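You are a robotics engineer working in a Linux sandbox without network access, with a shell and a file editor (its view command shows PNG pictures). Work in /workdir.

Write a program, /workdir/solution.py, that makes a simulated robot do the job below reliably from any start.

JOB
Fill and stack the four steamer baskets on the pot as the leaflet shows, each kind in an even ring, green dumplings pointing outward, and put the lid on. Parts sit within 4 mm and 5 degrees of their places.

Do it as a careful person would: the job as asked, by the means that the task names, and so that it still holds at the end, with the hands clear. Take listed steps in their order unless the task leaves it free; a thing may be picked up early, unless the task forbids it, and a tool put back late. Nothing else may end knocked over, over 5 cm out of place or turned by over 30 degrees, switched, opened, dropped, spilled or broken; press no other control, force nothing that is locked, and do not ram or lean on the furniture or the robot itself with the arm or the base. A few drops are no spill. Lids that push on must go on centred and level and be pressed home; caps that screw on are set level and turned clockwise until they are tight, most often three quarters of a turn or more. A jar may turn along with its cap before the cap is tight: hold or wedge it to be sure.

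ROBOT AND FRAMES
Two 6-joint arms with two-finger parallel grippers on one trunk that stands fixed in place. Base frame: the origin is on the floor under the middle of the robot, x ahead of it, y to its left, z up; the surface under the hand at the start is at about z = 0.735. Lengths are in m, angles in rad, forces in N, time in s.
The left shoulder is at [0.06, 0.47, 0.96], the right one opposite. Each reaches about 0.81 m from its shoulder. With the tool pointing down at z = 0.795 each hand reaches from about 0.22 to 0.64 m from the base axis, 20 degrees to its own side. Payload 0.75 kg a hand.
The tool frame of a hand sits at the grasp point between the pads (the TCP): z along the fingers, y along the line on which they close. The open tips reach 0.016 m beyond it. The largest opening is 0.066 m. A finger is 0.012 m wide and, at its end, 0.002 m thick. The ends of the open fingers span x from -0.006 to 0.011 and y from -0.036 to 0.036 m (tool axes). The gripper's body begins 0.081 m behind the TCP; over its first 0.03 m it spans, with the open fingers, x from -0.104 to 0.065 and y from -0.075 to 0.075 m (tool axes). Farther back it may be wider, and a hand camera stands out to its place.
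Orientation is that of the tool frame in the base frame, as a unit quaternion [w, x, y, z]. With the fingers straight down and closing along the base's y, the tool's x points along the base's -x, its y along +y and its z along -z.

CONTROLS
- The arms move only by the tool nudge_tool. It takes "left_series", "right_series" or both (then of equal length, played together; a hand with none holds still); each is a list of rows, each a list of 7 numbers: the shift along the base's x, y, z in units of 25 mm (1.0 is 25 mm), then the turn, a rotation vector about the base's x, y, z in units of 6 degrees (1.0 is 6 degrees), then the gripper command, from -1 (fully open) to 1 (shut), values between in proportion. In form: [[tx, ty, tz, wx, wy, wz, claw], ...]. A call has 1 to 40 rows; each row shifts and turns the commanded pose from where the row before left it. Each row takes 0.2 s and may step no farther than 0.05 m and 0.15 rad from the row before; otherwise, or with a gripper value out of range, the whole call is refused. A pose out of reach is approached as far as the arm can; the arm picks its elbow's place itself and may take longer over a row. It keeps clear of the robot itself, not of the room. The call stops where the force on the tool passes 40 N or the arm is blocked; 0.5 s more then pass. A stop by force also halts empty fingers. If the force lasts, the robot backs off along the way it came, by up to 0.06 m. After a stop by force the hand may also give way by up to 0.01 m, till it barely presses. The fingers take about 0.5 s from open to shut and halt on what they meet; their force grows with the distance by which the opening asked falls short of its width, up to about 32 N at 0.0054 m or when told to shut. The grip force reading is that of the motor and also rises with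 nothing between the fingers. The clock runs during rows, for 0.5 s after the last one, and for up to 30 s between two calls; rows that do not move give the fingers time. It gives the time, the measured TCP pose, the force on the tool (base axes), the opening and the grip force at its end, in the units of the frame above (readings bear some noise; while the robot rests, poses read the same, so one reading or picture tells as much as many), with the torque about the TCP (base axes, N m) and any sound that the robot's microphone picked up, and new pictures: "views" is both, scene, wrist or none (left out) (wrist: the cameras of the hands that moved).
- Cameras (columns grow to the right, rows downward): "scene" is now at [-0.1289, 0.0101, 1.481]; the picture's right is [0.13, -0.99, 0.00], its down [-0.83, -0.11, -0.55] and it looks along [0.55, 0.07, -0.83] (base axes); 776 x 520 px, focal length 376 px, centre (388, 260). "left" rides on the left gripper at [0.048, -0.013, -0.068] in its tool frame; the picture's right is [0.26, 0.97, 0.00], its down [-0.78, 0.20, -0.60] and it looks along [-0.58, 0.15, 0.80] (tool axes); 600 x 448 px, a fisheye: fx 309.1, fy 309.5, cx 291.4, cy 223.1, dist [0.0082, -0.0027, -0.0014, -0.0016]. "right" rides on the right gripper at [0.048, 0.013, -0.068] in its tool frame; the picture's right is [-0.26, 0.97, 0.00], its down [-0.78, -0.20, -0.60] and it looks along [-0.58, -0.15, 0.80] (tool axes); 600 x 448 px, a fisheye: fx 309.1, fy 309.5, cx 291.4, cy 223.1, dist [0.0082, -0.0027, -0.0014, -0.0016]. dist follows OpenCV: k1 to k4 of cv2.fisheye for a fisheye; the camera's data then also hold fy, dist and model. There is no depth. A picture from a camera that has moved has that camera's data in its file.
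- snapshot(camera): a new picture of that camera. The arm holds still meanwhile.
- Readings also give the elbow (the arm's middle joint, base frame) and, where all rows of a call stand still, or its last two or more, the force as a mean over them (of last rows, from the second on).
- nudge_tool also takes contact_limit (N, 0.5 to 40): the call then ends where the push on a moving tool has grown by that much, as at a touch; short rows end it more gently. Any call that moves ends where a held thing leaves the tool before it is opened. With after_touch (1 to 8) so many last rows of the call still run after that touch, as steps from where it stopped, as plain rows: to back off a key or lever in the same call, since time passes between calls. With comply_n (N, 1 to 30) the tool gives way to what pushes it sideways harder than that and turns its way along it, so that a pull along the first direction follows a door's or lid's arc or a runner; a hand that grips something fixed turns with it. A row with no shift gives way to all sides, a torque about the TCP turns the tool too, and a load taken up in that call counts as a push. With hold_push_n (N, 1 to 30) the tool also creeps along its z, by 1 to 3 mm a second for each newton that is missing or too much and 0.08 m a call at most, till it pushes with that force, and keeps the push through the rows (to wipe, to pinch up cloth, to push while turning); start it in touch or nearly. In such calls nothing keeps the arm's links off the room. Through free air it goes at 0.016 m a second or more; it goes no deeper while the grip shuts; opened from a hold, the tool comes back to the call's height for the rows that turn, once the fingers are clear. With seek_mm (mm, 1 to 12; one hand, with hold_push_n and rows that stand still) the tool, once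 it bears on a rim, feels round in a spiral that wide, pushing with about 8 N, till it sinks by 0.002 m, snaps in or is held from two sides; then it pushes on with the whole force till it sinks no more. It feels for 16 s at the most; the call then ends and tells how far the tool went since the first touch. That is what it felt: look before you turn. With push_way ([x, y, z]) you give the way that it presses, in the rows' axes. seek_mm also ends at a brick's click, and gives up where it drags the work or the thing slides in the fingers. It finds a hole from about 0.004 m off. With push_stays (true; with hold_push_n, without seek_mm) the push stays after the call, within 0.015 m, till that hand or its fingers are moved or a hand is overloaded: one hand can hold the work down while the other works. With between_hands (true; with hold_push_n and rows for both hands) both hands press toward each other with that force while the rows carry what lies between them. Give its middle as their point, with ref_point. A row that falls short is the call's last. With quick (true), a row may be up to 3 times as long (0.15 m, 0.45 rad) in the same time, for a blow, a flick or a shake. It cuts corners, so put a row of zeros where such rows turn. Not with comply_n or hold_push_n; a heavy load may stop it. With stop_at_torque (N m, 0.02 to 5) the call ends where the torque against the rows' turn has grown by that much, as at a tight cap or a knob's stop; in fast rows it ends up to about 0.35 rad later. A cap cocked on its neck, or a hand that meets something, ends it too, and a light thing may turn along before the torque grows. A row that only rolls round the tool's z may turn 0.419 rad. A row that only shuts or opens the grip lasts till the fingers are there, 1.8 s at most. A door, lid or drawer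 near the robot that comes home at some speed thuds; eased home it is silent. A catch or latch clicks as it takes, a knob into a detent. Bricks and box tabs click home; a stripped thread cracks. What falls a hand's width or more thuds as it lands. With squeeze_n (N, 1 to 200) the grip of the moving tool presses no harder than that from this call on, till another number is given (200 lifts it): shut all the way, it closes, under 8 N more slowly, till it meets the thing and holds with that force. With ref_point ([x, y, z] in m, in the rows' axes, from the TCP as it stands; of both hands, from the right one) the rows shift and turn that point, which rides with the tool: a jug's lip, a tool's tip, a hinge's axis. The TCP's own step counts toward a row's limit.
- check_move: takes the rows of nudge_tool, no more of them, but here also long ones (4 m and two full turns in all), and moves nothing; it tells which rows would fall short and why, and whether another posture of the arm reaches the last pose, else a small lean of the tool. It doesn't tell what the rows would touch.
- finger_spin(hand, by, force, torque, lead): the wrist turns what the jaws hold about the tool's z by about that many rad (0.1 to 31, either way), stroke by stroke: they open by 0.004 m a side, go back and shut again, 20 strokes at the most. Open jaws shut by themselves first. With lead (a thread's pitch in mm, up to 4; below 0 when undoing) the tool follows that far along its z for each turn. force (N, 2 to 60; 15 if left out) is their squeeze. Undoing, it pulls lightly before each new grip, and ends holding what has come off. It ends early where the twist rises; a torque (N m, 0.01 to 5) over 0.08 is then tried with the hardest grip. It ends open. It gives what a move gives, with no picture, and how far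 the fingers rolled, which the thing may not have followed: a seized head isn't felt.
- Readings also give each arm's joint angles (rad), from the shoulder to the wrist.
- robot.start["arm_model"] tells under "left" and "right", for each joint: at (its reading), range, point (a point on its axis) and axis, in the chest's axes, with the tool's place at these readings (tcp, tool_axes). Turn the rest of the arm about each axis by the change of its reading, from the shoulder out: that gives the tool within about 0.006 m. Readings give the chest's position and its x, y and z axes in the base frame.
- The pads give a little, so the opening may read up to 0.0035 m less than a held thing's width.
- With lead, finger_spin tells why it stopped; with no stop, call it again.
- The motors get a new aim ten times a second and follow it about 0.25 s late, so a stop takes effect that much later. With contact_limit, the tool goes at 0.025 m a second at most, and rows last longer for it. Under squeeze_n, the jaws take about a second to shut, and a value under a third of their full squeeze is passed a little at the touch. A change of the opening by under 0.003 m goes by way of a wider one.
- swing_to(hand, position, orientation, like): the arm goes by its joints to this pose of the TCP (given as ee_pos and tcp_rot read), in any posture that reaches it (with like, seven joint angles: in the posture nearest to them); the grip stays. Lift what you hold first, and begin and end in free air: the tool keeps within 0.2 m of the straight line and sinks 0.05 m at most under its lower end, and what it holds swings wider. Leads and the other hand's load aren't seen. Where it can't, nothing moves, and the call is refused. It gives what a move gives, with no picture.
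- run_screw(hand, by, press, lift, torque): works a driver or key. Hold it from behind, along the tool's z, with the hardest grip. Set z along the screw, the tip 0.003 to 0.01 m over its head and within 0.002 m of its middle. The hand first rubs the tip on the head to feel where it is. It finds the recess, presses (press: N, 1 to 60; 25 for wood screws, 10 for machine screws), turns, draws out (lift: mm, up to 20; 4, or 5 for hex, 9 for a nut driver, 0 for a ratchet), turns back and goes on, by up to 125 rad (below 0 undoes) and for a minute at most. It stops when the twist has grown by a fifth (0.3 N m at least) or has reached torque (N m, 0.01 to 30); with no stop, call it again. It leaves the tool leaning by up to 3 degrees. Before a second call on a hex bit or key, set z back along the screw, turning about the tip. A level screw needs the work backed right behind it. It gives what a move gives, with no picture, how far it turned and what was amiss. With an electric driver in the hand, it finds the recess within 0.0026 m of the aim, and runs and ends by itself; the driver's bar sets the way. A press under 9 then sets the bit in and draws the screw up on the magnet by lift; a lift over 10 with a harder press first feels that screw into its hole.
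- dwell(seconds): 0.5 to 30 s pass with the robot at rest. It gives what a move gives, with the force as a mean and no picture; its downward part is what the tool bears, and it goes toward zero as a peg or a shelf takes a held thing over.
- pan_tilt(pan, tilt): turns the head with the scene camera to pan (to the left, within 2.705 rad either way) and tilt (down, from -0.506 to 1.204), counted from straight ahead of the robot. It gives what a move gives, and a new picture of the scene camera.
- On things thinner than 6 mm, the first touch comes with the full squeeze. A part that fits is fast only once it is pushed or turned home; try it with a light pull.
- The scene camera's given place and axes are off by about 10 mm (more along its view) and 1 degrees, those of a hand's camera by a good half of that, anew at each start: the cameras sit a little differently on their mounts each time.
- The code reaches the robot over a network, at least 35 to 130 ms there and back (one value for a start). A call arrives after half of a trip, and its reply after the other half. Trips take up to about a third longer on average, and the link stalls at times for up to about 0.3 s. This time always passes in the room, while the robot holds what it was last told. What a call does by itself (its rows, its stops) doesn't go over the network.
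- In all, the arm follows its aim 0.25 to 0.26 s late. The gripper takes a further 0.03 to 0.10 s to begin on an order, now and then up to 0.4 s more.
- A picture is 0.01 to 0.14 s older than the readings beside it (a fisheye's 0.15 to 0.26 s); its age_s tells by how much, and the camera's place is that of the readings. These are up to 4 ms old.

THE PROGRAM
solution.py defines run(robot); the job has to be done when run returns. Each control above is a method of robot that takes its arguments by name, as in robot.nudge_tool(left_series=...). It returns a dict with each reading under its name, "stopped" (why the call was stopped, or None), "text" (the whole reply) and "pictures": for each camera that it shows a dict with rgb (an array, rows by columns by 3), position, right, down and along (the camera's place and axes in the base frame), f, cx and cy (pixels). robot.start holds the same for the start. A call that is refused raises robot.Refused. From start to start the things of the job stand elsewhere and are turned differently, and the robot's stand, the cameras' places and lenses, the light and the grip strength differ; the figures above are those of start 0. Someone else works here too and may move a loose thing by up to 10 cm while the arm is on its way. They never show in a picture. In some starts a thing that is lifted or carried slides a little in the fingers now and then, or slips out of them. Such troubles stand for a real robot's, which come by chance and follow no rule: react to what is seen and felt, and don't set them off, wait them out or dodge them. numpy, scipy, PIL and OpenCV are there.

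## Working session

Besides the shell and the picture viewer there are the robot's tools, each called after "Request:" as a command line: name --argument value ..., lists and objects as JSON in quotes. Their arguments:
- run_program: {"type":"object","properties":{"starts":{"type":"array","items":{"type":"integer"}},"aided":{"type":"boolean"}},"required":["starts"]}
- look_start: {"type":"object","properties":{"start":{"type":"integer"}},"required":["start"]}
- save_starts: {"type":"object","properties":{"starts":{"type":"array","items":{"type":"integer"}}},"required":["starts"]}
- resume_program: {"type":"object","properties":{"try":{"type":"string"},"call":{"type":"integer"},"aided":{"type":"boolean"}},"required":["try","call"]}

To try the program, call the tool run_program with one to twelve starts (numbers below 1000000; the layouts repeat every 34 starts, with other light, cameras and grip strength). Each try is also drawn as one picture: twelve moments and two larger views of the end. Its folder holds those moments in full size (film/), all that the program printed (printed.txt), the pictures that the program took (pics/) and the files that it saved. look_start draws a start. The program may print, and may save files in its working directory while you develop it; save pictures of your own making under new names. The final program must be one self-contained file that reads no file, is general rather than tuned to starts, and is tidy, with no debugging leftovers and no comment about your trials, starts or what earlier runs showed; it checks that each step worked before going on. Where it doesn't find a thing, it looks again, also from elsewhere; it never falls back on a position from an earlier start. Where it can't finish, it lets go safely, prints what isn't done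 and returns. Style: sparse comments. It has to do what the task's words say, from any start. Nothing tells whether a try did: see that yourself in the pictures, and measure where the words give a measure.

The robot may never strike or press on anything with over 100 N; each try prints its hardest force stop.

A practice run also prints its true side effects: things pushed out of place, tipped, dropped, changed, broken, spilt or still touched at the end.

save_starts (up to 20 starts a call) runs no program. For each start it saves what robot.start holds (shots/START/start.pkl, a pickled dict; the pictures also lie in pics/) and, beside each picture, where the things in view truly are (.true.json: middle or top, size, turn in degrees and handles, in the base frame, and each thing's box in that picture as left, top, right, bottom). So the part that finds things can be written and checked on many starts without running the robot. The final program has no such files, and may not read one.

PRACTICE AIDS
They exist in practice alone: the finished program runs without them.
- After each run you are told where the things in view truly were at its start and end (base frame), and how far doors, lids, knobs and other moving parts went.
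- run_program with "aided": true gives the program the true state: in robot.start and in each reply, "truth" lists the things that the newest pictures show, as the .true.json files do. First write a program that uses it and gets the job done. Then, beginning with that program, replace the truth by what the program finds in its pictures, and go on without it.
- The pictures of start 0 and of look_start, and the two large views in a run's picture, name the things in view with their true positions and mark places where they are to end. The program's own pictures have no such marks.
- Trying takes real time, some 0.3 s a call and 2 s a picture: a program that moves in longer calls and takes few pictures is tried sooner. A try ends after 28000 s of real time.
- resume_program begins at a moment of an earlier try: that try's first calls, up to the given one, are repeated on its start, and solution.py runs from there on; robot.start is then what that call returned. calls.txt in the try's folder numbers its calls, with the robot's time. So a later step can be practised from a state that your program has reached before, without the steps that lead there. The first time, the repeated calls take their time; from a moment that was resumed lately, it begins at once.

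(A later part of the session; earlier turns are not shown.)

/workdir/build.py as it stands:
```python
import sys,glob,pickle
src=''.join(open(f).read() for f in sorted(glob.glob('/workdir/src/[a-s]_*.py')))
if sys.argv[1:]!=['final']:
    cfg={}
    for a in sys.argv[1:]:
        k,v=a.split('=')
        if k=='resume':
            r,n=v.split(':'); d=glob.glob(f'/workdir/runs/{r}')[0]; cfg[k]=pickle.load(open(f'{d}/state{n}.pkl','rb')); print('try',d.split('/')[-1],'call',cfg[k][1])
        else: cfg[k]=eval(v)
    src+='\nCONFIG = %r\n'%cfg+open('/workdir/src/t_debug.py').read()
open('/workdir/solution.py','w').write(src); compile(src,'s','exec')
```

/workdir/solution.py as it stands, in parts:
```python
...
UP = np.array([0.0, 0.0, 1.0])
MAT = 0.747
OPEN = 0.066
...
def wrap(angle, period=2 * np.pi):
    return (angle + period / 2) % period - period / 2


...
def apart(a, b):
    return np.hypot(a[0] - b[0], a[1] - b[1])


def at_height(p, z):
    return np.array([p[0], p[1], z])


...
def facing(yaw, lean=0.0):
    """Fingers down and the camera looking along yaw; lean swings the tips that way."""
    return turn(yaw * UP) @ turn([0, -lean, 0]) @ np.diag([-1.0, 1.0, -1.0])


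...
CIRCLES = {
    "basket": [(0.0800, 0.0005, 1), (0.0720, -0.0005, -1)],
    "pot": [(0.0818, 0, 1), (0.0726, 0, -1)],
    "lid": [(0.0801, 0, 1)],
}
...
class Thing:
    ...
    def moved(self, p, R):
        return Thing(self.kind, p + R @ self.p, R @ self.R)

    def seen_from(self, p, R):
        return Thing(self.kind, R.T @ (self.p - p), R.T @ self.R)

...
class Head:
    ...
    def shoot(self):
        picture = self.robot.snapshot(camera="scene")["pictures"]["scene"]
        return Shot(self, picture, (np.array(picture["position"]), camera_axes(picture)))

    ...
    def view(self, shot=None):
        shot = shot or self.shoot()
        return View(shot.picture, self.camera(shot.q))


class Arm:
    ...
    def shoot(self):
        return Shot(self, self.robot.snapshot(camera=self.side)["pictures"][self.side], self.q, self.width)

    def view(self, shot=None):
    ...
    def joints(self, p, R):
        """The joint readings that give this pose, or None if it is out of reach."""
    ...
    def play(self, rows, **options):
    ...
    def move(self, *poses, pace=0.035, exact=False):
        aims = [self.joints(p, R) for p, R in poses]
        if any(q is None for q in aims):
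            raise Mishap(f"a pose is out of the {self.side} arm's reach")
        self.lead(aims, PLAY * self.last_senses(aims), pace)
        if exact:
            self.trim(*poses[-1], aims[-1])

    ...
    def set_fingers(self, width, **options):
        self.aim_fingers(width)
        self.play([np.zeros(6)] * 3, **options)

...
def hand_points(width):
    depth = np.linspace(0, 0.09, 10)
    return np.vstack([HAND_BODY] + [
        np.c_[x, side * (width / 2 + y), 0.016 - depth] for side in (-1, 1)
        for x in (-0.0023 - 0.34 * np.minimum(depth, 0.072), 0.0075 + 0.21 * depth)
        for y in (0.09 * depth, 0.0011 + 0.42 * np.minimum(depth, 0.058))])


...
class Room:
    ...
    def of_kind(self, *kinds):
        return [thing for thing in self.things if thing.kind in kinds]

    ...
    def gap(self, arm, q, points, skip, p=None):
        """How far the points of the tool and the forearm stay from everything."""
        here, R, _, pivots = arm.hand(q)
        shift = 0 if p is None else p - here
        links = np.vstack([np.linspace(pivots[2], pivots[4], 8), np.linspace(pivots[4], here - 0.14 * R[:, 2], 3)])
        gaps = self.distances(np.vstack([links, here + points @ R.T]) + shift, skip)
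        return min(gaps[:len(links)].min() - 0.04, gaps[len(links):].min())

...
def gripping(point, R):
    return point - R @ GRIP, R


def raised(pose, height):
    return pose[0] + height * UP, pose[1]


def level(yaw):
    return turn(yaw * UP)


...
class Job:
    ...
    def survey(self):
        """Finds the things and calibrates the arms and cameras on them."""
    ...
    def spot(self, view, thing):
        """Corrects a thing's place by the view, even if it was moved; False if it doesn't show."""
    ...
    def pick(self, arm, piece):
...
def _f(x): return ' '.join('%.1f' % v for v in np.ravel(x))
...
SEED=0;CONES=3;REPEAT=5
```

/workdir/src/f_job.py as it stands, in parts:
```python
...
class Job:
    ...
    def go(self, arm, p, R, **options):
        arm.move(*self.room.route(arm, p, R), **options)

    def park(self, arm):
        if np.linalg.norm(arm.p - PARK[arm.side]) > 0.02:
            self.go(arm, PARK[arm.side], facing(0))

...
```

```bash
cd /workdir; cut -c1-330 runs/026_start0/ease.txt
```

```text
gap(37.90) 37.9 | 7.3:38.1/0.5 6.7:38.2/1.5 6.3:38.4/1.6 5.9:38.5/2.1 | n17 xy -3.1 -0.8 z5.9 end 38.5/1.1
   => ok f 1.7 tilt 0 23s
gap(37.90) 38.5 38.5 38.5 38.5 38.5 38.5 38.5 38.5 38.5 38.5 38.5 38.5 38.5 38.5 38.5 38.5 38.5 38.5 38.5 38.5 38.5 38.5 38.5 38.5 38.5 38.5 38.5 38.5 38.5 38.5 38.5 38.5 38.5 38.5 38.5 38.5 38.5 38.5 38.5 38.5 | | n20 xy -4.7 -1.1 z2.7 end 38.5/0.0
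gap(38.10) 38.5 38.5 38.5 38.5 38.5 38.5 38.5 38.5 38.5 38.5 38.5 38.5 38.5 38.5 38.5 38.5 38.5 38.5 38.5 38.5 38.5 38.5 38.5 38.5 38.5 38.5 38.5 38.5 38.5 38.5 38.5 38.5 38.5 38.5 38.5 38.5 38.5 38.5 38.5 38.5 | | n21 xy -1.6 -0.5 z2.8 end 38.5/0.1
gap(38.10) 38.5 38.5 38.5 38.5 38.5 38.5 38.5 38.5 38.5 38.5 38.5 38.5 38.5 38.5 38.5 38.5 38.5 38.5 38.5 38.5 38.5 38.5 38.5 38.5 38.5 38.5 38.5 38.5 38.5 38.5 38.5 38.5 38.5 38.5 38.5 38.5 38.5 38.5 38.5 38.5 | | n23 xy -2.6 -1.1 z2.9 end 38.5/0.1
gap(38.10) 38.5 38.5 38.5 38.5 38.5 38.5 38.5 38.5 38.5 38.5 38.5 38.5 38.5 38.5 38.5 38.5 38.5 38.5 38.5 38.5 38.5 38.5 38.5 38.5 38.5 38.5 38.5 38.5 38.5 38.5 38.5 38.5 38.5 38.5 38.5 38.5 38.5 38.5 38.5 38.5 | | n19 xy -3.8 -0.0 z2.9 end 38.5/0.2
gap(38.10) 38.5 38.5 38.5 38.5 38.5 38.5 38.5 38.5 38.5 38.5 38.5 38.5 38.5 38.5 38.5 38.5 38.5 38.5 38.5 38.5 38.5 38.5 38.5 38.5 38.5 38.5 38.5 38.5 38.5 38.5 38.5 38.5 38.5 38.5 38.5 38.5 38.5 38.5 38.5 38.5 | | n23 xy -4.9 -0.7 z4.5 end 38.5/0.1
   => drop f 0.0 tilt 0 341s
gap(37.90) 38.5 38.5 38.5 38.5 38.5 38.5 38.5 38.5 38.5 38.5 38.5 38.5 38.5 38.5 38.5 38.5 38.5 38.5 38.5 38.5 38.5 38.5 38.5 38.5 38.5 38.5 38.5 38.5 38.5 38.5 38.5 38.5 38.5 38.5 38.5 38.5 38.5 38.5 38.5 38.5 | | n20 xy -5.4 -0.5 z2.6 end 38.5/0.1
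gap(38.10) 38.5 38.5 38.5 38.5 38.5 38.5 38.5 38.5 38.5 38.5 38.5 38.5 38.5 38.5 38.5 38.5 38.5 38.5 38.5 38.5 38.5 38.5 38.5 38.5 38.5 38.5 38.5 38.5 38.5 38.5 38.5 38.5 38.5 38.5 38.5 38.5 38.5 38.5 38.5 38.5 | | n20 xy -3.5 0.3 z2.8 end 38.5/0.0
gap(38.10) 38.5 38.5 38.5 38.5 38.5 38.5 38.5 38.5 38.5 38.5 38.5 38.5 38.5 38.5 38.5 38.5 38.5 38.5 38.5 38.5 38.5 38.5 38.5 38.5 38.5 38.5 38.5 38.5 38.5 38.5 38.5 38.5 38.5 38.5 38.5 38.5 38.5 38.5 38.5 38.5 | | n19 xy -1.3 0.3 z2.6 end 38.5/0.1
gap(38.10) 38.5 38.5 38.5 38.5 38.5 38.5 38.5 38.5 38.5 38.5 38.5 38.5 38.5 38.5 38.5 38.5 38.5 38.5 38.5 38.5 38.5 38.5 38.5 38.5 38.5 38.5 38.5 38.5 38.5 38.5 38.5 38.5 38.5 38.5 38.5 38.5 38.5 38.5 38.5 38.5 | | n19 xy -3.9 -0.7 z2.8 end 38.5/0.1
gap(38.10) 38.5 38.5 38.5 38.5 38.5 38.5 38.5 38.5 38.5 38.5 38.5 38.5 38.5 38.5 38.5 38.5 38.5 38.5 38.5 38.5 38.5 38.5 38.5 38.5 38.5 38.5 38.5 38.5 38.5 38.5 38.5 38.5 38.5 38.5 38.5 38.5 38.5 38.5 38.5 38.5 | | n23 xy -6.1 -0.5 z2.7 end 38.5/0.1
   => drop f 0.0 tilt 0 340s
gap(37.90) 38.5 38.5 38.5 38.5 38.5 38.5 38.5 38.5 38.5 38.5 38.5 38.5 38.5 38.5 38.5 38.5 38.5 38.5 38.5 38.5 38.5 38.5 38.5 38.5 38.5 38.5 38.5 38.5 38.5 38.5 38.5 38.5 38.5 38.5 38.5 38.5 38.5 38.5 38.5 38.5 | | n10 xy 2.2 -0.7 z2.7 end 38.5/0.0
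gap(38.10) 38.5 38.5 38.5 38.5 38.5 38.5 38.5 38.5 38.5 38.5 38.5 38.5 38.5 38.5 38.5 38.5 38.5 38.5 38.5 38.5 38.5 38.5 38.5 38.5 38.5 38.5 38.5 38.5 38.5 38.5 38.5 38.5 38.5 38.5 38.5 38.5 38.5 38.5 38.5 38.5 | | n20 xy -1.3 -0.8 z2.4 end 38.5/0.1
gap(38.10) 38.5 38.5 38.5 38.5 38.5 38.5 38.5 38.5 38.5 38.5 38.5 38.5 38.5 38.5 38.5 38.5 38.5 38.5 38.5 38.5 38.5 38.5 38.5 38.5 38.5 38.5 38.5 38.5 38.5 38.5 38.5 38.5 38.5 38.5 38.5 38.5 38.5 38.5 38.5 38.5 | | n23 xy -2.6 -0.2 z2.5 end 38.5/0.0
gap(38.10) 38.5 38.5 38.5 38.5 38.5 38.5 38.5 38.5 38.5 38.5 38.5 38.5 38.5 38.5 38.5 38.5 38.5 38.5 38.5 38.5 38.5 38.5 38.5 38.5 38.5 38.5 38.5 38.5 38.5 38.5 38.5 38.5 38.5 38.5 38.5 38.5 38.5 38.5 38.5 38.5 | 6.6:38.5/0.8 | n23 xy -6.5 1.2 z2.5 end 38.5/0.0
gap(38.10) 38.5 38.5 38.5 38.5 38.5 38.5 38.5 38.5 38.5 38.5 38.5 38.5 38.5 38.5 38.5 38.5 38.5 38.5 38.5 38.5 38.5 38.5 38.5 38.5 38.5 38.5 38.5 38.5 38.5 38.5 38.5 38.5 38.5 38.5 38.5 38.5 38.5 38.5 38.5 38.5 | | n21 xy -2.8 -0.6 z2.4 end 38.5/0.1
   => drop f 0.1 tilt 0 333s
gap(37.90) 38.5 38.5 38.5 38.5 38.5 38.5 38.5 38.5 38.5 38.5 38.5 38.5 38.5 38.5 38.5 38.5 38.5 38.5 38.5 38.5 38.5 38.5 38.5 38.5 38.5 38.5 38.5 38.5 38.5 38.5 38.5 38.5 38.5 38.5 38.5 38.5 38.5 38.5 38.5 38.5 | | n20 xy -0.6 -0.6 z2.6 end 38.5/0.0
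gap(38.10) 38.5 38.5 38.5 38.5 38.5 38.5 38.5 38.5 38.5 38.5 38.5 38.5 38.5 38.5 38.5 38.5 38.5 38.5 38.5 38.5 38.5 38.5 38.5 38.5 38.5 38.5 38.5 38.5 38.5 38.5 38.5 38.5 38.5 38.5 38.5 38.5 38.5 38.5 38.5 38.5 | | n20 xy -3.4 -1.3 z2.7 end 38.5/0.1
gap(38.10) 38.5 38.5 38.5 38.5 38.5 38.5 38.5 38.5 38.5 38.5 38.5 38.5 38.5 38.5 38.5 38.5 38.5 38.5 38.5 38.5 38.5 38.5 38.5 38.5 38.5 38.5 38.5 38.5 38.5 38.5 38.5 38.5 38.5 38.5 38.5 38.5 38.5 38.5 38.5 38.5 | 13.5:38.5/0.7 | n23 xy -2.6 -1.3 z3.5 end 38.5/0.0
gap(38.10) 38.5 38.5 38.5 38.5 38.5 38.5 38.5 38.5 38.5 38.5 38.5 38.5 38.5 38.5 38.5 38.5 38.5 38.5 38.5 38.5 38.5 38.5 38.5 38.5 38.5 38.5 38.5 38.5 38.5 38.5 38.5 38.5 38.5 38.5 38.5 38.5 38.5 38.5 38.5 38.5 | 11.1:38.5/1.1 | n23 xy -2.8 -1.7 z3.3 end 38.5/0.0
gap(38.10) 38.5 38.5 38.5 38.5 38.5 38.5 38.5 38.5 38.5 38.5 38.5 38.5 38.5 38.5 38.5 38.5 38.5 38.5 38.5 38.5 38.5 38.5 38.5 38.5 38.5 38.5 38.5 38.5 38.5 38.5 38.5 38.5 38.5 38.5 38.5 38.5 38.5 38.5 38.5 38.5 | | n13 xy -0.2 -0.3 z2.5 end 38.5/0.1
   => drop f 0.1 tilt 0 338s
gap(37.90) 37.6 38.9 38.9 38.9 38.9 38.9 38.9 38.9 38.9 38.9 38.9 38.9 38.9 38.9 38.9 38.9 38.9 38.9 38.9 38.9 38.9 38.9 38.9 38.9 38.9 38.9 38.9 38.9 38.9 38.9 38.9 38.9 38.9 38.9 38.9 38.9 38.9 38.9 38.9 38.9 | | n11 xy 0.1 0.8 z2.7 end 38.9/0.1
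gap(38.50) 38.9 38.9 38.9 38.9 38.9 38.9 38.9 38.9 38.9 38.9 38.9 38.9 38.9 38.9 38.9 38.9 38.9 38.9 38.9 38.9 38.9 38.9 38.9 38.9 38.9 38.9 38.9 38.9 38.9 38.9 38.9 38.9 38.9 38.9 38.9 38.9 38.9 38.9 38.9 38.9 | 15.3:38.9/0.5 11.9:38.9/0.6 11.0:38.9/1.0 2.8:38.9/0.5 | n20 xy -1.1 -3.0 z2.8 end 39.0/0.6
gap(38.50) 38.9 38.9 38.9 38.9 38.9 38.9 38.9 38.9 38.9 38.9 38.9 38.9 38.9 38.9 38.9 38.9 38.9 38.9 38.9 38.9 38.9 38.9 38.9 38.9 38.9 38.9 38.9 38.9 38.9 38.9 38.9 38.9 38.9 38.9 38.9 38.9 38.9 38.9 38.9 38.9 | 14.4:38.9/0.6 | n19 xy -0.1 -1.2 z2.9 end 38.9/0.2
gap(38.50) 38.9 38.9 38.9 38.9 38.9 38.9 38.9 38.9 38.9 38.9 38.9 38.9 38.9 38.9 38.9 38.9 38.9 38.9 38.9 38.9 38.9 38.9 38.9 38.9 38.9 38.9 38.9 38.9 38.9 38.9 38.9 38.9 38.9 38.9 38.9 38.9 38.9 38.9 38.9 38.9 | 3.0:39.0/0.6 3.0:39.1/1.3 3.0:39.3/1.3 3.0:39.4/1.9 2.9:39.4/1.8 | n23 xy -1.1 -3.9 z2.9 end 39.6/2.9
   => drop f 0.1 tilt 0 265s
gap(37.90) 37.8 | 9.2:37.9/0.6 7.7:37.9/0.8 7.3:38.1/1.1 6.5:38.1/1.4 5.7:38.2/1.3 5.2:38.2/1.6 3.9:38.2/1.8 3.3:38.2/1.1 3.3:38.2/1.4 3.2:38.2/1.6 3.2:38.2/1.9 3.2:38.4/1.6 3.2:38.5/1.9 3.1:38.5/2.6 | n22 xy -2.3 -3.9 z3.1 end 38.7/2.9
   => ok f 1.0 tilt 1 24s
gap(37.90) 38.1 39.1 37.6 38.7 38.7 38.7 38.7 38.7 38.7 38.7 38.7 38.7 38.7 38.7 38.7 38.7 38.7 38.7 38.7 38.7 38.7 38.7 38.7 38.7 38.7 38.7 38.7 38.7 38.7 38.7 38.7 38.7 38.7 38.7 38.7 38.7 38.7 38.7 38.7 38.7 | | n23 xy -2.0 -2.3 z3.6 end 38.7/0.1
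gap(38.30) 38.7 38.7 38.7 38.7 38.7 38.7 38.7 38.7 38.7 38.7 38.7 38.7 38.7 38.7 38.7 38.7 38.7 38.7 38.7 38.7 38.7 38.7 38.7 38.7 38.7 38.7 38.7 38.7 38.7 38.7 38.7 38.7 38.7 38.7 38.7 38.7 38.7 38.7 38.7 38.7 | 14.1:38.7/0.7 13.9:38.7/0.7 | n23 xy -2.8 -4.1 z3.2 end 38.7/0.0
gap(38.30) 38.7 38.7 38.7 38.7 38.7 38.7 38.7 38.7 38.7 38.7 38.7 38.7 38.7 38.7 38.7 38.7 38.7 38.7 38.7 38.7 38.7 38.7 38.7 38.7 38.7 38.7 38.7 38.7 38.7 38.7 38.7 38.7 38.7 38.7 38.7 38.7 38.7 38.7 38.7 38.7 | | n19 xy -1.0 -1.2 z2.7 end 38.5/0.0
gap(38.30) 38.7 38.7 38.7 38.7 38.7 38.7 38.7 38.7 38.7 38.7 38.7 38.7 38.7 38.7 38.7 38.7 38.7 38.7 38.7 38.7 38.7 38.7 38.7 38.7 38.7 38.7 38.7 38.7 38.7 38.7 38.7 38.7 38.7 38.7 38.7 38.7 38.7 38.7 38.7 38.7 | 15.3:38.7/0.5 11.3:38.7/0.8 | n20 xy -0.8 -2.3 z3.0 end 38.7/0.0
gap(38.30) 38.7 38.7 38.7 38.7 38.7 38.7 38.7 38.7 38.7 38.7 38.7 38.7 38.7 38.7 38.7 38.7 38.7 38.7 38.7 38.7 38.7 38.7 38.7 38.7 38.7 38.7 38.7 38.7 38.7 38.7 38.7 38.7 38.7 38.7 38.7 38.7 38.7 38.7 38.7 38.7 | 13.8:38.7/0.6 2.9:38.9/0.2 | n20 xy -0.7 -2.5 z2.9 end 38.9/0.3
   => drop f 0.1 tilt 0 344s
gap(37.90) 37.6 38.7 38.7 38.7 38.7 38.7 38.7 38.7 38.7 38.7 38.7 38.7 38.7 38.7 38.7 38.7 38.7 38.7 38.7 38.7 38.7 38.7 38.7 38.7 38.7 38.7 38.7 38.7 38.7 38.7 38.7 38.7 38.7 38.7 38.7 38.7 38.7 38.7 38.7 38.7 | 3.0:38.9/0.2 3.0:38.9/0.3 3.0:39.0/1.1 2.9:39.1/1.2 | n20 xy -1.6 -3.7 z2.9 end 39.1/1.3
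   => drop f 0.1 tilt 0 67s
gap(37.90) 37.6 38.7 38.7 38.7 38.7 38.7 38.7 38.7 38.7 38.7 38.7 38.7 38.7 38.7 38.7 38.7 38.7 38.7 38.7 38.7 38.7 38.7 38.7 38.7 38.7 38.7 38.7 38.7 38.7 38.7 38.7 38.7 38.7 38.7 38.7 38.7 38.7 38.7 38.7 38.7 | 15.8:38.9/0.0 16.0:38.9/0.0 16.2:38.9/0.2 16.4:38.9/0.0 16.6:38.9/0.4 16.7:38.9/0.3 16.7:38.9/0.1 16.7:38.9/0.4 16.7:
gap(38.30) 38.7 38.7 38.7 38.7 38.7 38.7 38.7 38.7 38.7 38.7 38.7 38.7 38.7 38.7 38.7 38.7 38.7 38.7 38.7 38.7 38.7 38.7 38.7 38.7 38.7 38.7 38.7 38.7 38.7 38.7 38.7 38.7 38.7 38.7 38.7 38.7 38.7 38.7 38.7 38.7 | 15.5:38.9/0.1 13.2:38.9/0.1 13.1:38.9/0.6 12.9:38.9/0.4 8.8:38.9/0.5 8.7:38.9/0.1 6.9:38.9/0.3 6.8:38.9/0.3 4.6:38.9/
gap(38.30) 38.7 38.7 38.7 38.7 38.7 38.7 38.7 38.7 38.7 38.7 38.7 38.7 38.7 38.7 38.7 38.7 38.7 38.7 38.7 38.7 38.7 38.7 38.7 38.7 38.7 38.7 38.7 38.7 38.7 38.7 38.7 38.7 38.7 38.7 38.7 38.7 38.7 38.7 38.7 38.7 | 13.6:38.9/0.3 13.5:38.9/0.4 13.4:38.9/0.2 13.3:38.9/0.1 13.0:38.9/0.4 11.9:38.9/0.1 10.7:38.9/0.0 9.5:38.9/0.0 9.3:38
gap(38.30) 38.7 38.7 38.7 38.7 38.7 38.7 38.7 38.7 38.7 38.7 38.7 38.7 38.7 38.7 38.7 38.7 38.7 38.7 38.7 38.7 38.7 38.7 38.7 38.7 38.7 38.7 38.7 38.7 38.7 38.7 38.7 38.7 38.7 38.7 38.7 38.7 38.7 38.7 38.7 38.7 | 15.6:38.9/0.1 15.6:38.9/0.2 15.4:38.9/0.8 15.3:38.9/0.1 15.3:38.9/0.4 11.2:38.9/0.0 10.3:38.9/0.2 8.2:38.9/0.3 7.1:38
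gap(38.30) 38.7 38.7 38.7 38.7 38.7 38.7 38.7 38.7 38.7 38.7 38.7 38.7 38.7 38.7 38.7 38.7 38.7 38.7 38.7 38.7 38.7 38.7 38.7 38.7 38.7 38.7 38.7 38.7 38.7 38.7 38.7 38.7 38.7 38.7 38.7 38.7 38.7 38.7 38.7 38.7 | 14.4:38.9/0.2 14.4:38.9/0.2 14.3:38.9/0.8 14.2:38.9/0.1 14.4:38.9/0.5 13.5:38.9/0.0 12.6:38.9/0.0 11.5:38.9/0.0 10.6:
   => drop f 0.1 tilt 0 335s
gap(37.90) 37.6 38.7 38.7 38.7 38.7 38.7 38.7 38.7 38.7 38.7 38.7 38.7 38.7 38.7 38.7 38.7 38.7 38.7 38.7 38.7 38.7 38.7 38.7 38.7 38.7 38.7 38.7 38.7 38.7 38.7 38.7 38.7 38.7 38.7 38.7 38.7 38.7 38.7 38.7 38.7 | 3.1:38.9/0.4 3.0:39.0/1.5 | n17 xy -1.0 -1.4 z3.0 end 39.1/0.9
   => drop f 0.0 tilt 0 65s
gap(37.90) 37.8 | 7.2:37.9/0.8 6.4:37.9/0.7 5.6:38.2/1.9 3.7:37.9/1.6 3.0:37.9/1.3 | n17 xy -0.7 -0.1 z3.0 end 37.9/0.6
gap(37.40) 37.9 37.9 37.9 37.9 37.9 37.9 37.9 37.9 37.9 37.9 37.9 37.9 37.9 37.9 37.9 37.9 37.9 37.9 37.9 37.9 37.9 37.9 37.9 37.9 37.9 37.9 37.9 37.9 37.9 37.9 37.9 37.9 37.9 37.9 37.9 37.9 37.9 37.9 37.9 37.9 | 13.4:37.9/0.5 13.4:37.9/0.7 13.4:37.9/1.0 13.4:37.9/0.6 11.8:37.9/0.5 9.2:37.9/0.8 8.2:37.9/1.1 7.1:37.9/0.5 6.4:37.9
   => ok f 1.1 tilt 1 184s
gap(37.90) 37.8 | | n16 xy 0.0 -1.6 z3.0 end 37.9/0.2
gap(37.40) 37.8 37.8 37.8 37.8 37.8 37.8 37.8 37.8 37.8 37.8 37.8 37.8 37.8 37.8 37.8 37.8 37.8 37.8 37.8 37.8 37.8 37.8 37.8 37.8 37.8 37.8 37.8 37.8 37.8 37.8 37.8 37.8 37.8 37.8 37.8 37.8 37.8 37.8 37.8 37.8 | 14.9:37.8/0.5 3.3:37.9/0.6 3.3:38.1/0.4 3.2:38.2/1.1 | n23 xy -0.8 -6.5 z3.2 end 38.2/0.8
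   => drop f 0.0 tilt 0 87s
gap(37.90) 37.8 | | n16 xy -1.8 -1.8 z2.9 end 37.9/0.3
gap(37.40) 37.8 37.8 37.8 37.8 37.8 37.8 37.8 37.8 37.8 37.8 37.8 37.8 37.8 37.8 37.8 37.8 37.8 37.8 37.8 37.8 37.8 37.8 37.8 37.8 37.8 37.8 37.8 37.8 37.8 37.8 37.8 37.8 37.8 37.8 37.8 37.8 37.8 37.8 37.8 37.8 | 15.5:37.8/0.6 | n22 xy -2.6 -2.8 z2.9 end 37.8/0.5
gap(37.40) 37.8 37.8 37.8 37.8 37.8 37.8 37.8 37.8 37.8 37.8 37.8 37.8 37.8 37.8 37.8 37.8 37.8 37.8 37.8 37.8 37.8 37.8 37.8 37.8 37.8 37.8 37.8 37.8 37.8 37.8 37.8 37.8 37.8 37.8 37.8 37.8 37.8 37.8 37.8 37.8 | 14.8:37.8/0.5 | n22 xy -2.1 -1.6 z2.7 end 37.8/0.0
gap(37.40) 37.8 37.8 37.8 37.8 37.8 37.8 37.8 37.8 37.8 37.8 37.8 37.8 37.8 37.8 37.8 37.8 37.8 37.8 37.8 37.8 37.8 37.8 37.8 37.8 37.8 37.8 37.8 37.8 37.8 37.8 37.8 37.8 37.8 37.8 37.8 37.8 37.8 37.8 37.8 37.8 | | n18 xy -3.0 -1.8 z2.7 end 37.8/0.0
gap(37.40) 37.8 37.8 37.8 37.8 37.8 37.8 37.8 37.8 37.8 37.8 37.8 37.8 37.8 37.8 37.8 37.8 37.8 37.8 37.8 37.8 37.8 37.8 37.8 37.8 37.8 37.8 37.8 37.8 37.8 37.8 37.8 37.8 37.8 37.8 37.8 37.8 37.8 37.8 37.8 37.8 | | n16 xy -1.8 -1.7 z2.7 end 37.8/0.1
   => drop f 0.0 tilt 0 287s
gap(37.90) 37.8 | 13.8:37.8/0.5 | n15 xy -0.5 -2.1 z2.8 end 37.9/0.7
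gap(37.40) 37.8 37.8 37.8 37.8 37.8 37.8 37.8 37.8 37.8 37.8 37.8 37.8 37.8 37.8 37.8 37.8 37.8 37.8 37.8 37.8 37.8 37.8 37.8 37.8 37.8 37.8 37.8 37.8 37.8 37.8 37.8 37.8 37.8 37.8 37.8 37.8 37.8 37.8 37.8 37.8 | 13.5:37.8/0.5 13.6:37.8/0.5 13.3:37.8/0.5 13.3:37.8/0.6 | n16 xy -0.3 -3.5 z2.7 end 37.9/0.7
gap(37.40) 37.8 37.8 37.8 37.8 37.8 37.8 37.8 37.8 37.8 37.8 37.8 37.8 37.8 37.8 37.8 37.8 37.8 37.8 37.8 37.8 37.8 37.8 37.8 37.8 37.8 37.8 37.8 37.8 37.8 37.8 37.8 37.8 37.8 37.8 37.8 37.8 37.8 37.8 37.8 37.8 | | n23 xy -2.2 -6.6 z3.1 end 37.8/0.0
gap(37.40) 37.8 37.8 37.8 37.8 37.8 37.8 37.8 37.8 37.8 37.8 37.8 37.8 37.8 37.8 37.8 37.8 37.8 37.8 37.8 37.8 37.8 37.8 37.8 37.8 37.8 37.8 37.8 37.8 37.8 37.8 37.8 37.8 37.8 37.8 37.8 37.8 37.8 37.8 37.8 37.8 | | n18 xy -0.6 -1.9 z2.9 end 37.8/0.0
gap(37.40) 37.8 37.8 37.8 37.8 37.8 37.8 37.8 37.8 37.8 37.8 37.8 37.8 37.8 37.8 37.8 37.8 37.8 37.8 37.8 37.8 37.8 37.8 37.8 37.8 37.8 37.8 37.8 37.8 37.8 37.8 37.8 37.8 37.8 37.8 37.8 37.8 37.8 37.8 37.8 37.8 | | n17 xy -0.7 -4.0 z2.8 end 37.8/0.2
   => drop f 0.1 tilt [] 282s
```

```bash
cd /workdir; cat > tmp/exp_feel.py <<'EOF'
class Done(Exception): pass
def experiment(job):
    arm=job.right; N=[0]; rng=np.random.default_rng(SEED); log=open('ease.txt','a')
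    if not job.pot: job.survey()
    T0=_T['t']
    def gone():
        arm.shoot(); n=sum((t.get('centre') or [0,0,0])[2]<-1 for t in _T['truth']); b=n>N[0]; N[0]=max(n,N[0]); return b
    F=lambda:_T['reply']['right_grip_force']
    def feel(out):
        aim=0.0383
        while aim>0.0365:
            seen=[]
            for k in range(14):
                arm.set_fingers(aim+0.004+0.002*(k%2)); offset=wrap(arm.width-aim,0.001); seen.append('%d'%round(arm.width*1e4%10))
                if abs(offset)<0.00011: break
            else: out.append('NOPHASE'+''.join(seen)); return False
            aim+=offset
            arm.set_fingers(aim+0.00015); f1=F(); arm.play([np.zeros(6)])
            out.append('(%s)%.1f>%.1f/%.1f,%.1f'%(''.join(seen),aim*1000,arm.width*1000,f1,F()))
            if (f1+F())/2>0.9: return True
            aim-=0.0003
    arm.set_fingers(OPEN,squeeze_n=200); stats=[]
    for piece in sorted(job.room.of_kind('cone'),key=lambda t:-t.p[1])[:CONES]:
        def descend(arm,above,pose):
            for rep in range(REPEAT):
                if _T['t']-T0>LIMIT: break
                R=level(rng.uniform(-.3,.3))@pose[1]; g=gripping(piece.p+0.0105*UP,R); t0=_T['t']; out=[]
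                arm.move(raised(g,0.03),g,pace=0.02,exact=True); t0=_T['t']
                feel(out); t1=_T['t']; p=arm.p; held=piece.seen_from(arm.p,arm.R); held.p[1]=0
                arm.move((p+0.03*UP,R),pace=0.01); f1=F(); arm.move((p+0.04*UP,level(0.6)@R),(p+0.03*UP,R)); f2=F()
                b=gone(); tr=[t for t in _T['truth'] if 'cone' in t['name'] and apart(t['centre'],piece.p)<0.02]
                up=bool(tr) and tr[0]['centre'][2]>0.775
                res='BROKE' if b else 'ok' if up else 'drop'; log.write(' '.join(out)+' => %s %.1f,%.1f t%s %.0fs\n'%(res,f1,f2,tr and tr[0]['tilt'],t1-t0)); log.flush(); stats.append(res)
                if b: break
                arm.move((p,R),pace=0.008); piece.p=at_height(held.moved(arm.p,arm.R).p,piece.p[2]); arm.set_fingers(0.05)
                if rep%3==2 or not up: arm.move(above); job.spot(arm.view(),piece)
            arm.set_fingers(0.055); raise Done
        job.descend=descend
        try: job.pick(arm,piece)
        except Done: arm.move((arm.p+0.06*UP,arm.R))
    print({k:stats.count(k) for k in set(stats)})
EOF
python3 build.py resume=015_start0:1 exp=1; cat tmp/exp_feel.py >> solution.py; echo "SEED=0;CONES=3;REPEAT=5;LIMIT=500" >> solution.py
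```

```text
try 015_start0 call 32
```

Request:
resume_program --try "015_start0" --call 32 --aided true

```text
start 0: the program ran to its end; ended at 517 s after 338 calls; force stops 0; side effects: none; picture: runs/027_start0/film.png
truly, at the start (base frame, m): steamer pot middle [0.542, 0.025, 0.784], turned -90.0 degrees; bamboo steamer basket middle [0.378, 0.387, 0.774], turned -90.0 degrees; frozen white bun middle [0.31, -0.122, 0.763], turned -3.0 degrees; frozen white bun middle [0.34, -0.215, 0.763], turned -9.0 degrees; frozen white bun middle [0.318, -0.324, 0.763], turned -83.0 degrees; bamboo steamer basket middle [0.378, 0.207, 0.774], turned -53.0 degrees; frozen yellow corn cone middle [0.395, -0.153, 0.764], turned -81.0 degrees; frozen yellow corn cone middle [0.42, -0.215, 0.764], turned -2.0 degrees; frozen yellow corn cone middle [0.42, -0.295, 0.764], turned -9.0 degrees; frozen yellow corn cone middle [0.42, -0.375, 0.764], turned -3.0 degrees; bamboo steamer basket middle [0.604, 0.42, 0.774], turned -166.0 degrees; frozen green dumpling middle [0.5, -0.135, 0.761], turned 8.0 degrees; frozen green dumpling middle [0.489, -0.206, 0.761], turned -126.0 degrees; frozen green dumpling middle [0.309, -0.383, 0.761], turned -13.0 degrees; frozen green dumpling middle [0.488, -0.368, 0.761], turned 101.0 degrees; bamboo steamer basket middle [0.556, 0.207, 0.774], turned 21.0 degrees
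truly, at the end (base frame, m): steamer pot middle [0.542, 0.025, 0.784], turned -90.0 degrees; bamboo steamer basket middle [0.378, 0.387, 0.774], turned -90.0 degrees; frozen white bun middle [0.31, -0.122, 0.763], turned -3.0 degrees; frozen white bun middle [0.34, -0.215, 0.763], turned -9.0 degrees; frozen white bun middle [0.318, -0.324, 0.763], turned -83.0 degrees; bamboo steamer basket middle [0.378, 0.207, 0.774], turned -53.0 degrees; frozen yellow corn cone middle [0.398, -0.152, 0.764], turned -84.0 degrees; frozen yellow corn cone middle [0.426, -0.214, 0.764], turned -3.0 degrees; frozen yellow corn cone middle [0.424, -0.295, 0.764], turned -12.0 degrees; frozen yellow corn cone middle [0.42, -0.375, 0.764], turned -3.0 degrees; bamboo steamer basket middle [0.604, 0.42, 0.774], turned -166.0 degrees; frozen green dumpling middle [0.5, -0.135, 0.761], turned 8.0 degrees; frozen green dumpling middle [0.489, -0.206, 0.761], turned -126.0 degrees; frozen green dumpling middle [0.309, -0.383, 0.761], turned -13.0 degrees; frozen green dumpling middle [0.488, -0.368, 0.761], turned 101.0 degrees; bamboo steamer basket middle [0.556, 0.207, 0.774], turned 21.0 degrees
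{'drop': 3, 'ok': 10}
```

```bash
cd /workdir; cut -c1-200 runs/027_start0/ease.txt | head -20
```

```text
(0912)38.2>38.4/1.3,0.6 => ok 0.6,1.5 t1 7s
(4)38.4>38.4/0.0,0.1 (4442)38.2>38.2/0.1,0.0 (3232554219)37.9>37.9/0.1,0.1 (09835)37.5>37.6/0.5,0.0 (778106103)37.3>37.5/1.0,0.6 (53439)36.9>37.5/1.3,1.8 => ok 1.4,1.1 t0 49s
(4)38.4>38.5/0.4,0.0 (680)38.0>38.4/1.6,0.9 => ok 1.1,1.3 t0 9s
(4)38.4>38.5/0.8,0.0 (690)38.0>38.4/1.7,1.1 => ok 1.4,0.8 t1 9s
(4)38.4>38.7/1.1,0.9 => ok 1.1,0.6 t1 3s
(85653)38.3>38.2/0.1,0.0 NOPHASE32323244425544 => drop 0.0,0.2 t0 25s
(4)38.4>38.5/1.2,1.0 => ok 0.7,1.0 t1 3s
(6111876564)38.4>38.4/0.2,0.1 (490)38.0>37.9/0.0,0.1 (098)37.8>37.9/0.6,0.3 (878992110185)37.5>37.8/1.1,0.9 => ok 1.1,0.8 t0 40s
(89854)38.4>38.7/0.5,0.8 (77891)38.1>38.5/1.4,0.9 => ok 0.9,1.7 t1 16s
(4)38.4>38.5/0.0,0.1 (45451)38.1>38.2/0.1,0.1 (128)37.8>37.9/0.3,0.4 NOPHASE09710191101103333 => drop 0.1,0.1 t0 33s
(3)38.3>38.5/1.4,1.5 => ok 1.5,1.0 t1 3s
(64)38.4>38.5/0.3,0.4 NOPHASE45444444388789 => drop 0.1,0.1 t0 21s
(8989854)38.4>38.5/0.3,0.5 (42)38.2>38.5/0.2,0.3 (520)38.0>38.2/0.3,1.6 => ok 0.9,0.9 t0 22s
```

```bash
cd /workdir; grep -h '!!' runs/0[12]*/trace.txt | sed 's/^.*!!//' | cut -c1-170 | sort | uniq -c | sort -rn | head -12; sed -n 302,347p src/f_job.py
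cat > tmp/exp_touch.py <<'EOF'
def experiment(job):
    job.survey(); out=[]
    for arm in (job.right,job.left):
        rng=np.random.default_rng(1); n=0; res=[]
        for k in range(400):
            p=np.array([rng.uniform(.27,.56),rng.uniform(-.4,-.05) if arm is job.right else rng.uniform(-.05,.5),MAT+0.016]); R=facing(rng.uniform(-2,2))
            f=job.room.field
            if p[0]<f.front+0.02 or p[0]>f.back-0.05 or p[1]<f.right+0.05: continue
            q=arm.joints(p,R)
            if q is None or job.room.gap(arm,q,hand_points(0.03)[hand_points(0.03)[:,2]<0.0]+0,())<0.012 or min(apart(p,t.p)-(0.1 if t.kind in CIRCLES else 0.045) for t in job.room.things)<0: continue
            arm.set_fingers(0.025); job.go(arm,p+0.06*UP,R); arm.move((p+0.009*UP,R),pace=0.02,exact=True); arm.move((p-0.004*UP,R),pace=0.003)
            res.append('(%.2f %.2f) %.1f F%.0f'%(p[0],p[1],(arm.p-p)[2]*1000,arm.force[2])); arm.move((p+0.06*UP,R)); n+=1
            if n==3: break
        job.park(arm); print(arm.side,' | '.join(res),'tool',_f(arm.errors[9:12]*1000))
EOF
python3 build.py exp=1; cat tmp/exp_touch.py >> solution.py
```

```text
     12  stopped in row 3 (right hand): the held thing left the tool; the commanded pose is now the measured one | 
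      3  stopped in row 1 (right hand): the held thing left the tool; the commanded pose is now the measured one | 
      2  stopped in row 2 (right hand): the held thing left the tool; the commanded pose is now the measured one | 
      1  stopped in row 2 (right hand): the force on the tool passed its limit at 40 N (the readings are from after the stop); the commanded pose is now the measured one | 
      1  stopped in row 1 (right hand): the force on the tool passed its limit at 42 N (the readings are from after the stop); the commanded pose is now the measured one | 
                return arm.move(above, pace=0.025)
        raise Mishap(f"the {arm.side} hand can't get at the {piece.kind}")

    def release_plan(self, arm, places, height):
        """Of places (cost, point, yaw) for the held piece, the poses above the best one and at it."""
        held = arm.held
        options = []
        for cost, point, yaw in places:
            R = level(yaw) @ held.R.T
            pose = point + 0.0007 * UP - R @ held.p, R
            options.append((cost, [raised(pose, height), pose]))
        plan = self.room.choose(arm, options, np.vstack([hand_points(arm.width + 0.009), held.body()[::3]]))
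        if plan is None:
            raise Mishap(f"there is no room to put the {held.kind} down")
        return plan[1]

    def put_down(self, arm):
        """Stands the held piece on a free spot of the mat that both arms reach."""
        cells = GRID[::4, ::4].reshape(-1, 3) + MAT * UP
        reach = np.max([np.hypot(*(cells - each.shoulder)[:, :2].T) for each in (self.left, self.right)], 0)
        cells, reach = (part[(reach < 0.572) & (cells[:, 0] > self.room.field.front + 0.04)] for part in (cells, reach))
        free = np.min([np.hypot(*(cells - thing.p)[:, :2].T) - (0.16 if thing.kind in CIRCLES else 0.03)
                       for thing in self.room.things], 0)
        costs = 60 * np.maximum(0.06 - free, 0) + 10 * reach + 30 * np.maximum(self.room.field.front + 0.06 - cells[:, 0], 0)
        places = [(costs[k], cells[k], yaw) for k in np.argsort(costs)[:12:3] for yaw in YAWS]
        above, pose = self.release_plan(arm, places, 0.05)
        self.go(arm, *above)
        arm.move(pose, pace=0.02)
        self.let_go(arm, arm.width + 0.016)
        arm.load.p, arm.load.R = at_height(arm.load.p, MAT), level(arm.load.yaw)
        arm.move(above)

    def fetch(self, kind):
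        """Takes a piece into the left hand, by way of the right one if it lies too far."""
        pieces = self.loose_pieces(kind)
        piece = next((piece for piece in pieces if self.grasp_plan(self.left, piece)), None)
        if piece is None:
            pieces.sort(key=lambda piece: apart(piece.p, self.right.shoulder))
            piece = next((piece for piece in pieces if self.grasp_plan(self.right, piece)), pieces[0])
            self.pick(self.right, piece)
            self.put_down(self.right)
            self.park(self.right)
        self.pick(self.left, piece)

    def slots(self, kind):
        """The places of the ring in the top basket; the first lies square to the pot's handles."""
```

Request:
run_program --starts '[0,3,9,24]' --aided true

```text
start 0: the program ran to its end; ended at 165 s after 81 calls; force stops 0; side effects: none; picture: runs/028_start0/film.png
truly, at the start (base frame, m): steamer pot middle [0.542, 0.025, 0.784], turned -90.0 degrees; bamboo steamer basket middle [0.378, 0.387, 0.774], turned -90.0 degrees; frozen white bun middle [0.31, -0.122, 0.763], turned -3.0 degrees; frozen white bun middle [0.34, -0.215, 0.763], turned -9.0 degrees; frozen white bun middle [0.318, -0.324, 0.763], turned -83.0 degrees; bamboo steamer basket middle [0.378, 0.207, 0.774], turned -53.0 degrees; frozen yellow corn cone middle [0.395, -0.153, 0.764], turned -81.0 degrees; frozen yellow corn cone middle [0.42, -0.215, 0.764], turned -2.0 degrees; frozen yellow corn cone middle [0.42, -0.295, 0.764], turned -9.0 degrees; frozen yellow corn cone middle [0.42, -0.375, 0.764], turned -3.0 degrees; bamboo steamer basket middle [0.604, 0.42, 0.774], turned -166.0 degrees; frozen green dumpling middle [0.5, -0.135, 0.761], turned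 8.0 degrees; frozen green dumpling middle [0.489, -0.206, 0.761], turned -126.0 degrees; frozen green dumpling middle [0.309, -0.383, 0.761], turned -13.0 degrees; frozen green dumpling middle [0.488, -0.368, 0.761], turned 101.0 degrees; bamboo steamer basket middle [0.556, 0.207, 0.774], turned 21.0 degrees
truly, at the end (base frame, m): steamer pot middle [0.542, 0.025, 0.784], turned -90.0 degrees; bamboo steamer basket middle [0.378, 0.387, 0.774], turned -90.0 degrees; frozen white bun middle [0.31, -0.122, 0.763], turned -3.0 degrees; frozen white bun middle [0.34, -0.215, 0.763], turned -9.0 degrees; frozen white bun middle [0.318, -0.324, 0.763], turned -83.0 degrees; bamboo steamer basket middle [0.378, 0.207, 0.774], turned -53.0 degrees; frozen yellow corn cone middle [0.395, -0.153, 0.764], turned -81.0 degrees; frozen yellow corn cone middle [0.42, -0.215, 0.764], turned -2.0 degrees; frozen yellow corn cone middle [0.42, -0.295, 0.764], turned -9.0 degrees; frozen yellow corn cone middle [0.42, -0.375, 0.764], turned -3.0 degrees; bamboo steamer basket middle [0.604, 0.42, 0.774], turned -166.0 degrees; frozen green dumpling middle [0.5, -0.135, 0.761], turned 8.0 degrees; frozen green dumpling middle [0.489, -0.206, 0.761], turned -126.0 degrees; frozen green dumpling middle [0.309, -0.383, 0.761], turned -13.0 degrees; frozen green dumpling middle [0.488, -0.368, 0.761], turned 101.0 degrees; bamboo steamer basket middle [0.556, 0.207, 0.774], turned 21.0 degrees
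right (0.55 -0.29) 2.6 F19 | (0.53 -0.25) 2.8 F12 | (0.36 -0.29) 2.6 F31 tool 1.7 -0.4 0.1
left (0.48 0.48) 2.1 F15 | (0.49 0.46) 2.2 F18 | (0.45 0.50) -4.6 F1 tool 1.1 -0.1 -0.3

start 3: the program ran to its end; ended at 162 s after 77 calls; force stops 0; side effects: none; picture: runs/028_start3/film.png
truly, at the start (base frame, m): steamer pot middle [0.542, 0.125, 0.784], turned -90.0 degrees; bamboo steamer basket middle [0.364, 0.565, 0.774], turned 123.0 degrees; frozen white bun middle [0.352, -0.301, 0.763], turned 179.0 degrees; frozen white bun middle [0.34, -0.115, 0.763], turned -9.0 degrees; frozen white bun middle [0.34, -0.195, 0.763], turned -5.0 degrees; bamboo steamer basket middle [0.378, 0.307, 0.774], turned -53.0 degrees; frozen yellow corn cone middle [0.51, -0.101, 0.764], turned 81.0 degrees; frozen yellow corn cone middle [0.42, -0.115, 0.764], turned -3.0 degrees; frozen yellow corn cone middle [0.42, -0.195, 0.764], turned -9.0 degrees; frozen yellow corn cone middle [0.42, -0.275, 0.764], turned -3.0 degrees; bamboo steamer basket middle [0.595, 0.536, 0.774], turned 17.0 degrees; frozen green dumpling middle [0.479, -0.029, 0.761], turned 140.0 degrees; frozen green dumpling middle [0.586, -0.038, 0.761], turned 11.0 degrees; frozen green dumpling middle [0.516, -0.201, 0.761], turned -38.0 degrees; frozen green dumpling middle [0.406, -0.048, 0.761], turned -138.0 degrees; bamboo steamer basket middle [0.556, 0.307, 0.774], turned 21.0 degrees
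truly, at the end (base frame, m): steamer pot middle [0.542, 0.125, 0.784], turned -90.0 degrees; bamboo steamer basket middle [0.364, 0.565, 0.774], turned 123.0 degrees; frozen white bun middle [0.352, -0.301, 0.763], turned 179.0 degrees; frozen white bun middle [0.34, -0.115, 0.763], turned -9.0 degrees; frozen white bun middle [0.34, -0.195, 0.763], turned -5.0 degrees; bamboo steamer basket middle [0.378, 0.307, 0.774], turned -53.0 degrees; frozen yellow corn cone middle [0.51, -0.101, 0.764], turned 81.0 degrees; frozen yellow corn cone middle [0.42, -0.115, 0.764], turned -3.0 degrees; frozen yellow corn cone middle [0.42, -0.195, 0.764], turned -9.0 degrees; frozen yellow corn cone middle [0.42, -0.275, 0.764], turned -3.0 degrees; bamboo steamer basket middle [0.595, 0.536, 0.774], turned 18.0 degrees; frozen green dumpling middle [0.479, -0.029, 0.761], turned 140.0 degrees; frozen green dumpling middle [0.586, -0.038, 0.761], turned 11.0 degrees; frozen green dumpling middle [0.516, -0.201, 0.761], turned -38.0 degrees; frozen green dumpling middle [0.406, -0.048, 0.761], turned -138.0 degrees; bamboo steamer basket middle [0.556, 0.307, 0.774], turned 21.0 degrees
right (0.51 -0.26) 2.6 F13 | (0.32 -0.27) 2.5 F22 | (0.48 -0.17) 2.3 F13 tool 1.6 0.3 -0.3
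left (0.48 0.41) 1.7 F18 | (0.51 0.44) 1.6 F14 | (0.44 0.41) 1.7 F18 tool 0.7 -0.3 -0.1

start 9: the program ran to its end; ended at 173 s after 79 calls; force stops 0; side effects: none; picture: runs/028_start9/film.png
truly, at the start (base frame, m): steamer pot middle [0.542, 0.125, 0.784], turned -90.0 degrees; bamboo steamer basket middle [0.358, 0.588, 0.773], turned -37.0 degrees; frozen white bun middle [0.296, -0.032, 0.763], turned 101.0 degrees; frozen white bun middle [0.312, -0.118, 0.763], turned 110.0 degrees; frozen white bun middle [0.34, -0.195, 0.763], turned -5.0 degrees; bamboo steamer basket middle [0.378, 0.307, 0.774], turned -53.0 degrees; frozen yellow corn cone middle [0.376, -0.013, 0.764], turned -36.0 degrees; frozen yellow corn cone middle [0.42, -0.115, 0.764], turned -3.0 degrees; frozen yellow corn cone middle [0.42, -0.195, 0.764], turned -9.0 degrees; frozen yellow corn cone middle [0.42, -0.275, 0.764], turned -3.0 degrees; bamboo steamer basket middle [0.621, 0.549, 0.774], turned 116.0 degrees; frozen green dumpling middle [0.477, -0.08, 0.761], turned -102.0 degrees; frozen green dumpling middle [0.303, -0.29, 0.761], turned 98.0 degrees; frozen green dumpling middle [0.586, -0.113, 0.761], turned -62.0 degrees; frozen green dumpling middle [0.51, -0.237, 0.761], turned 77.0 degrees; bamboo steamer basket middle [0.556, 0.307, 0.774], turned 21.0 degrees
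truly, at the end (base frame, m): steamer pot middle [0.542, 0.125, 0.784], turned -90.0 degrees; bamboo steamer basket middle [0.358, 0.588, 0.773], turned -37.0 degrees; frozen white bun middle [0.296, -0.032, 0.763], turned 101.0 degrees; frozen white bun middle [0.312, -0.118, 0.763], turned 110.0 degrees; frozen white bun middle [0.34, -0.195, 0.763], turned -5.0 degrees; bamboo steamer basket middle [0.378, 0.307, 0.774], turned -53.0 degrees; frozen yellow corn cone middle [0.376, -0.013, 0.764], turned -36.0 degrees; frozen yellow corn cone middle [0.42, -0.115, 0.764], turned -3.0 degrees; frozen yellow corn cone middle [0.42, -0.195, 0.764], turned -9.0 degrees; frozen yellow corn cone middle [0.42, -0.275, 0.764], turned -3.0 degrees; bamboo steamer basket middle [0.621, 0.549, 0.774], turned 116.0 degrees; frozen green dumpling middle [0.477, -0.08, 0.761], turned -102.0 degrees; frozen green dumpling middle [0.303, -0.29, 0.761], turned 98.0 degrees; frozen green dumpling middle [0.586, -0.113, 0.761], turned -62.0 degrees; frozen green dumpling middle [0.51, -0.237, 0.761], turned 77.0 degrees; bamboo steamer basket middle [0.556, 0.307, 0.774], turned 21.0 degrees
right (0.42 -0.07) 2.1 F12 | (0.38 -0.24) 1.6 F20 | (0.41 -0.06) 2.0 F10 tool 1.5 1.1 -0.3
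left (0.48 0.41) 2.2 F16 | (0.51 0.44) 2.4 F15 | (0.44 0.41) 2.1 F20 tool 1.3 -0.1 -0.3

start 24: the program ran to its end; ended at 176 s after 82 calls; force stops 0; side effects: none; picture: runs/028_start24/film.png
truly, at the start (base frame, m): steamer pot middle [0.541, 0.033, 0.784], turned -90.0 degrees; bamboo steamer basket middle [0.375, 0.394, 0.774], turned -90.0 degrees; frozen white bun middle [0.514, -0.387, 0.763], turned 145.0 degrees; frozen white bun middle [0.34, -0.208, 0.763], turned -8.0 degrees; frozen white bun middle [0.341, -0.288, 0.763], turned -5.0 degrees; bamboo steamer basket middle [0.376, 0.214, 0.774], turned -53.0 degrees; frozen yellow corn cone middle [0.42, -0.127, 0.764], turned 8.0 degrees; frozen yellow corn cone middle [0.42, -0.207, 0.764], turned -2.0 degrees; frozen yellow corn cone middle [0.421, -0.287, 0.764], turned -9.0 degrees; frozen yellow corn cone middle [0.421, -0.367, 0.764], turned -2.0 degrees; bamboo steamer basket middle [0.587, 0.464, 0.774], turned 55.0 degrees; frozen green dumpling middle [0.492, -0.117, 0.761], turned 32.0 degrees; frozen green dumpling middle [0.5, -0.207, 0.761], turned 6.0 degrees; frozen green dumpling middle [0.514, -0.305, 0.761], turned 103.0 degrees; frozen green dumpling middle [0.29, -0.35, 0.761], turned 149.0 degrees; bamboo steamer basket middle [0.658, 0.237, 0.774], turned 94.0 degrees
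truly, at the end (base frame, m): steamer pot middle [0.541, 0.033, 0.784], turned -90.0 degrees; bamboo steamer basket middle [0.375, 0.394, 0.774], turned -90.0 degrees; frozen white bun middle [0.514, -0.387, 0.763], turned 145.0 degrees; frozen white bun middle [0.34, -0.208, 0.763], turned -8.0 degrees; frozen white bun middle [0.341, -0.288, 0.763], turned -5.0 degrees; bamboo steamer basket middle [0.376, 0.214, 0.774], turned -53.0 degrees; frozen yellow corn cone middle [0.42, -0.127, 0.764], turned 8.0 degrees; frozen yellow corn cone middle [0.42, -0.207, 0.764], turned -2.0 degrees; frozen yellow corn cone middle [0.421, -0.287, 0.764], turned -9.0 degrees; frozen yellow corn cone middle [0.421, -0.367, 0.764], turned -2.0 degrees; bamboo steamer basket middle [0.587, 0.464, 0.774], turned 55.0 degrees; frozen green dumpling middle [0.492, -0.117, 0.761], turned 32.0 degrees; frozen green dumpling middle [0.5, -0.207, 0.761], turned 6.0 degrees; frozen green dumpling middle [0.514, -0.305, 0.761], turned 103.0 degrees; frozen green dumpling middle [0.29, -0.35, 0.761], turned 149.0 degrees; bamboo steamer basket middle [0.658, 0.237, 0.774], turned 94.0 degrees
right (0.42 -0.07) 2.4 F18 | (0.37 -0.12) 2.4 F11 | (0.34 -0.13) 2.6 F17 tool 1.7 0.4 -0.2
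left (0.52 0.30) 1.6 F15 | (0.52 0.35) 1.5 F16 | (0.52 0.18) 1.6 F11 tool 1.1 -0.3 -0.1
```

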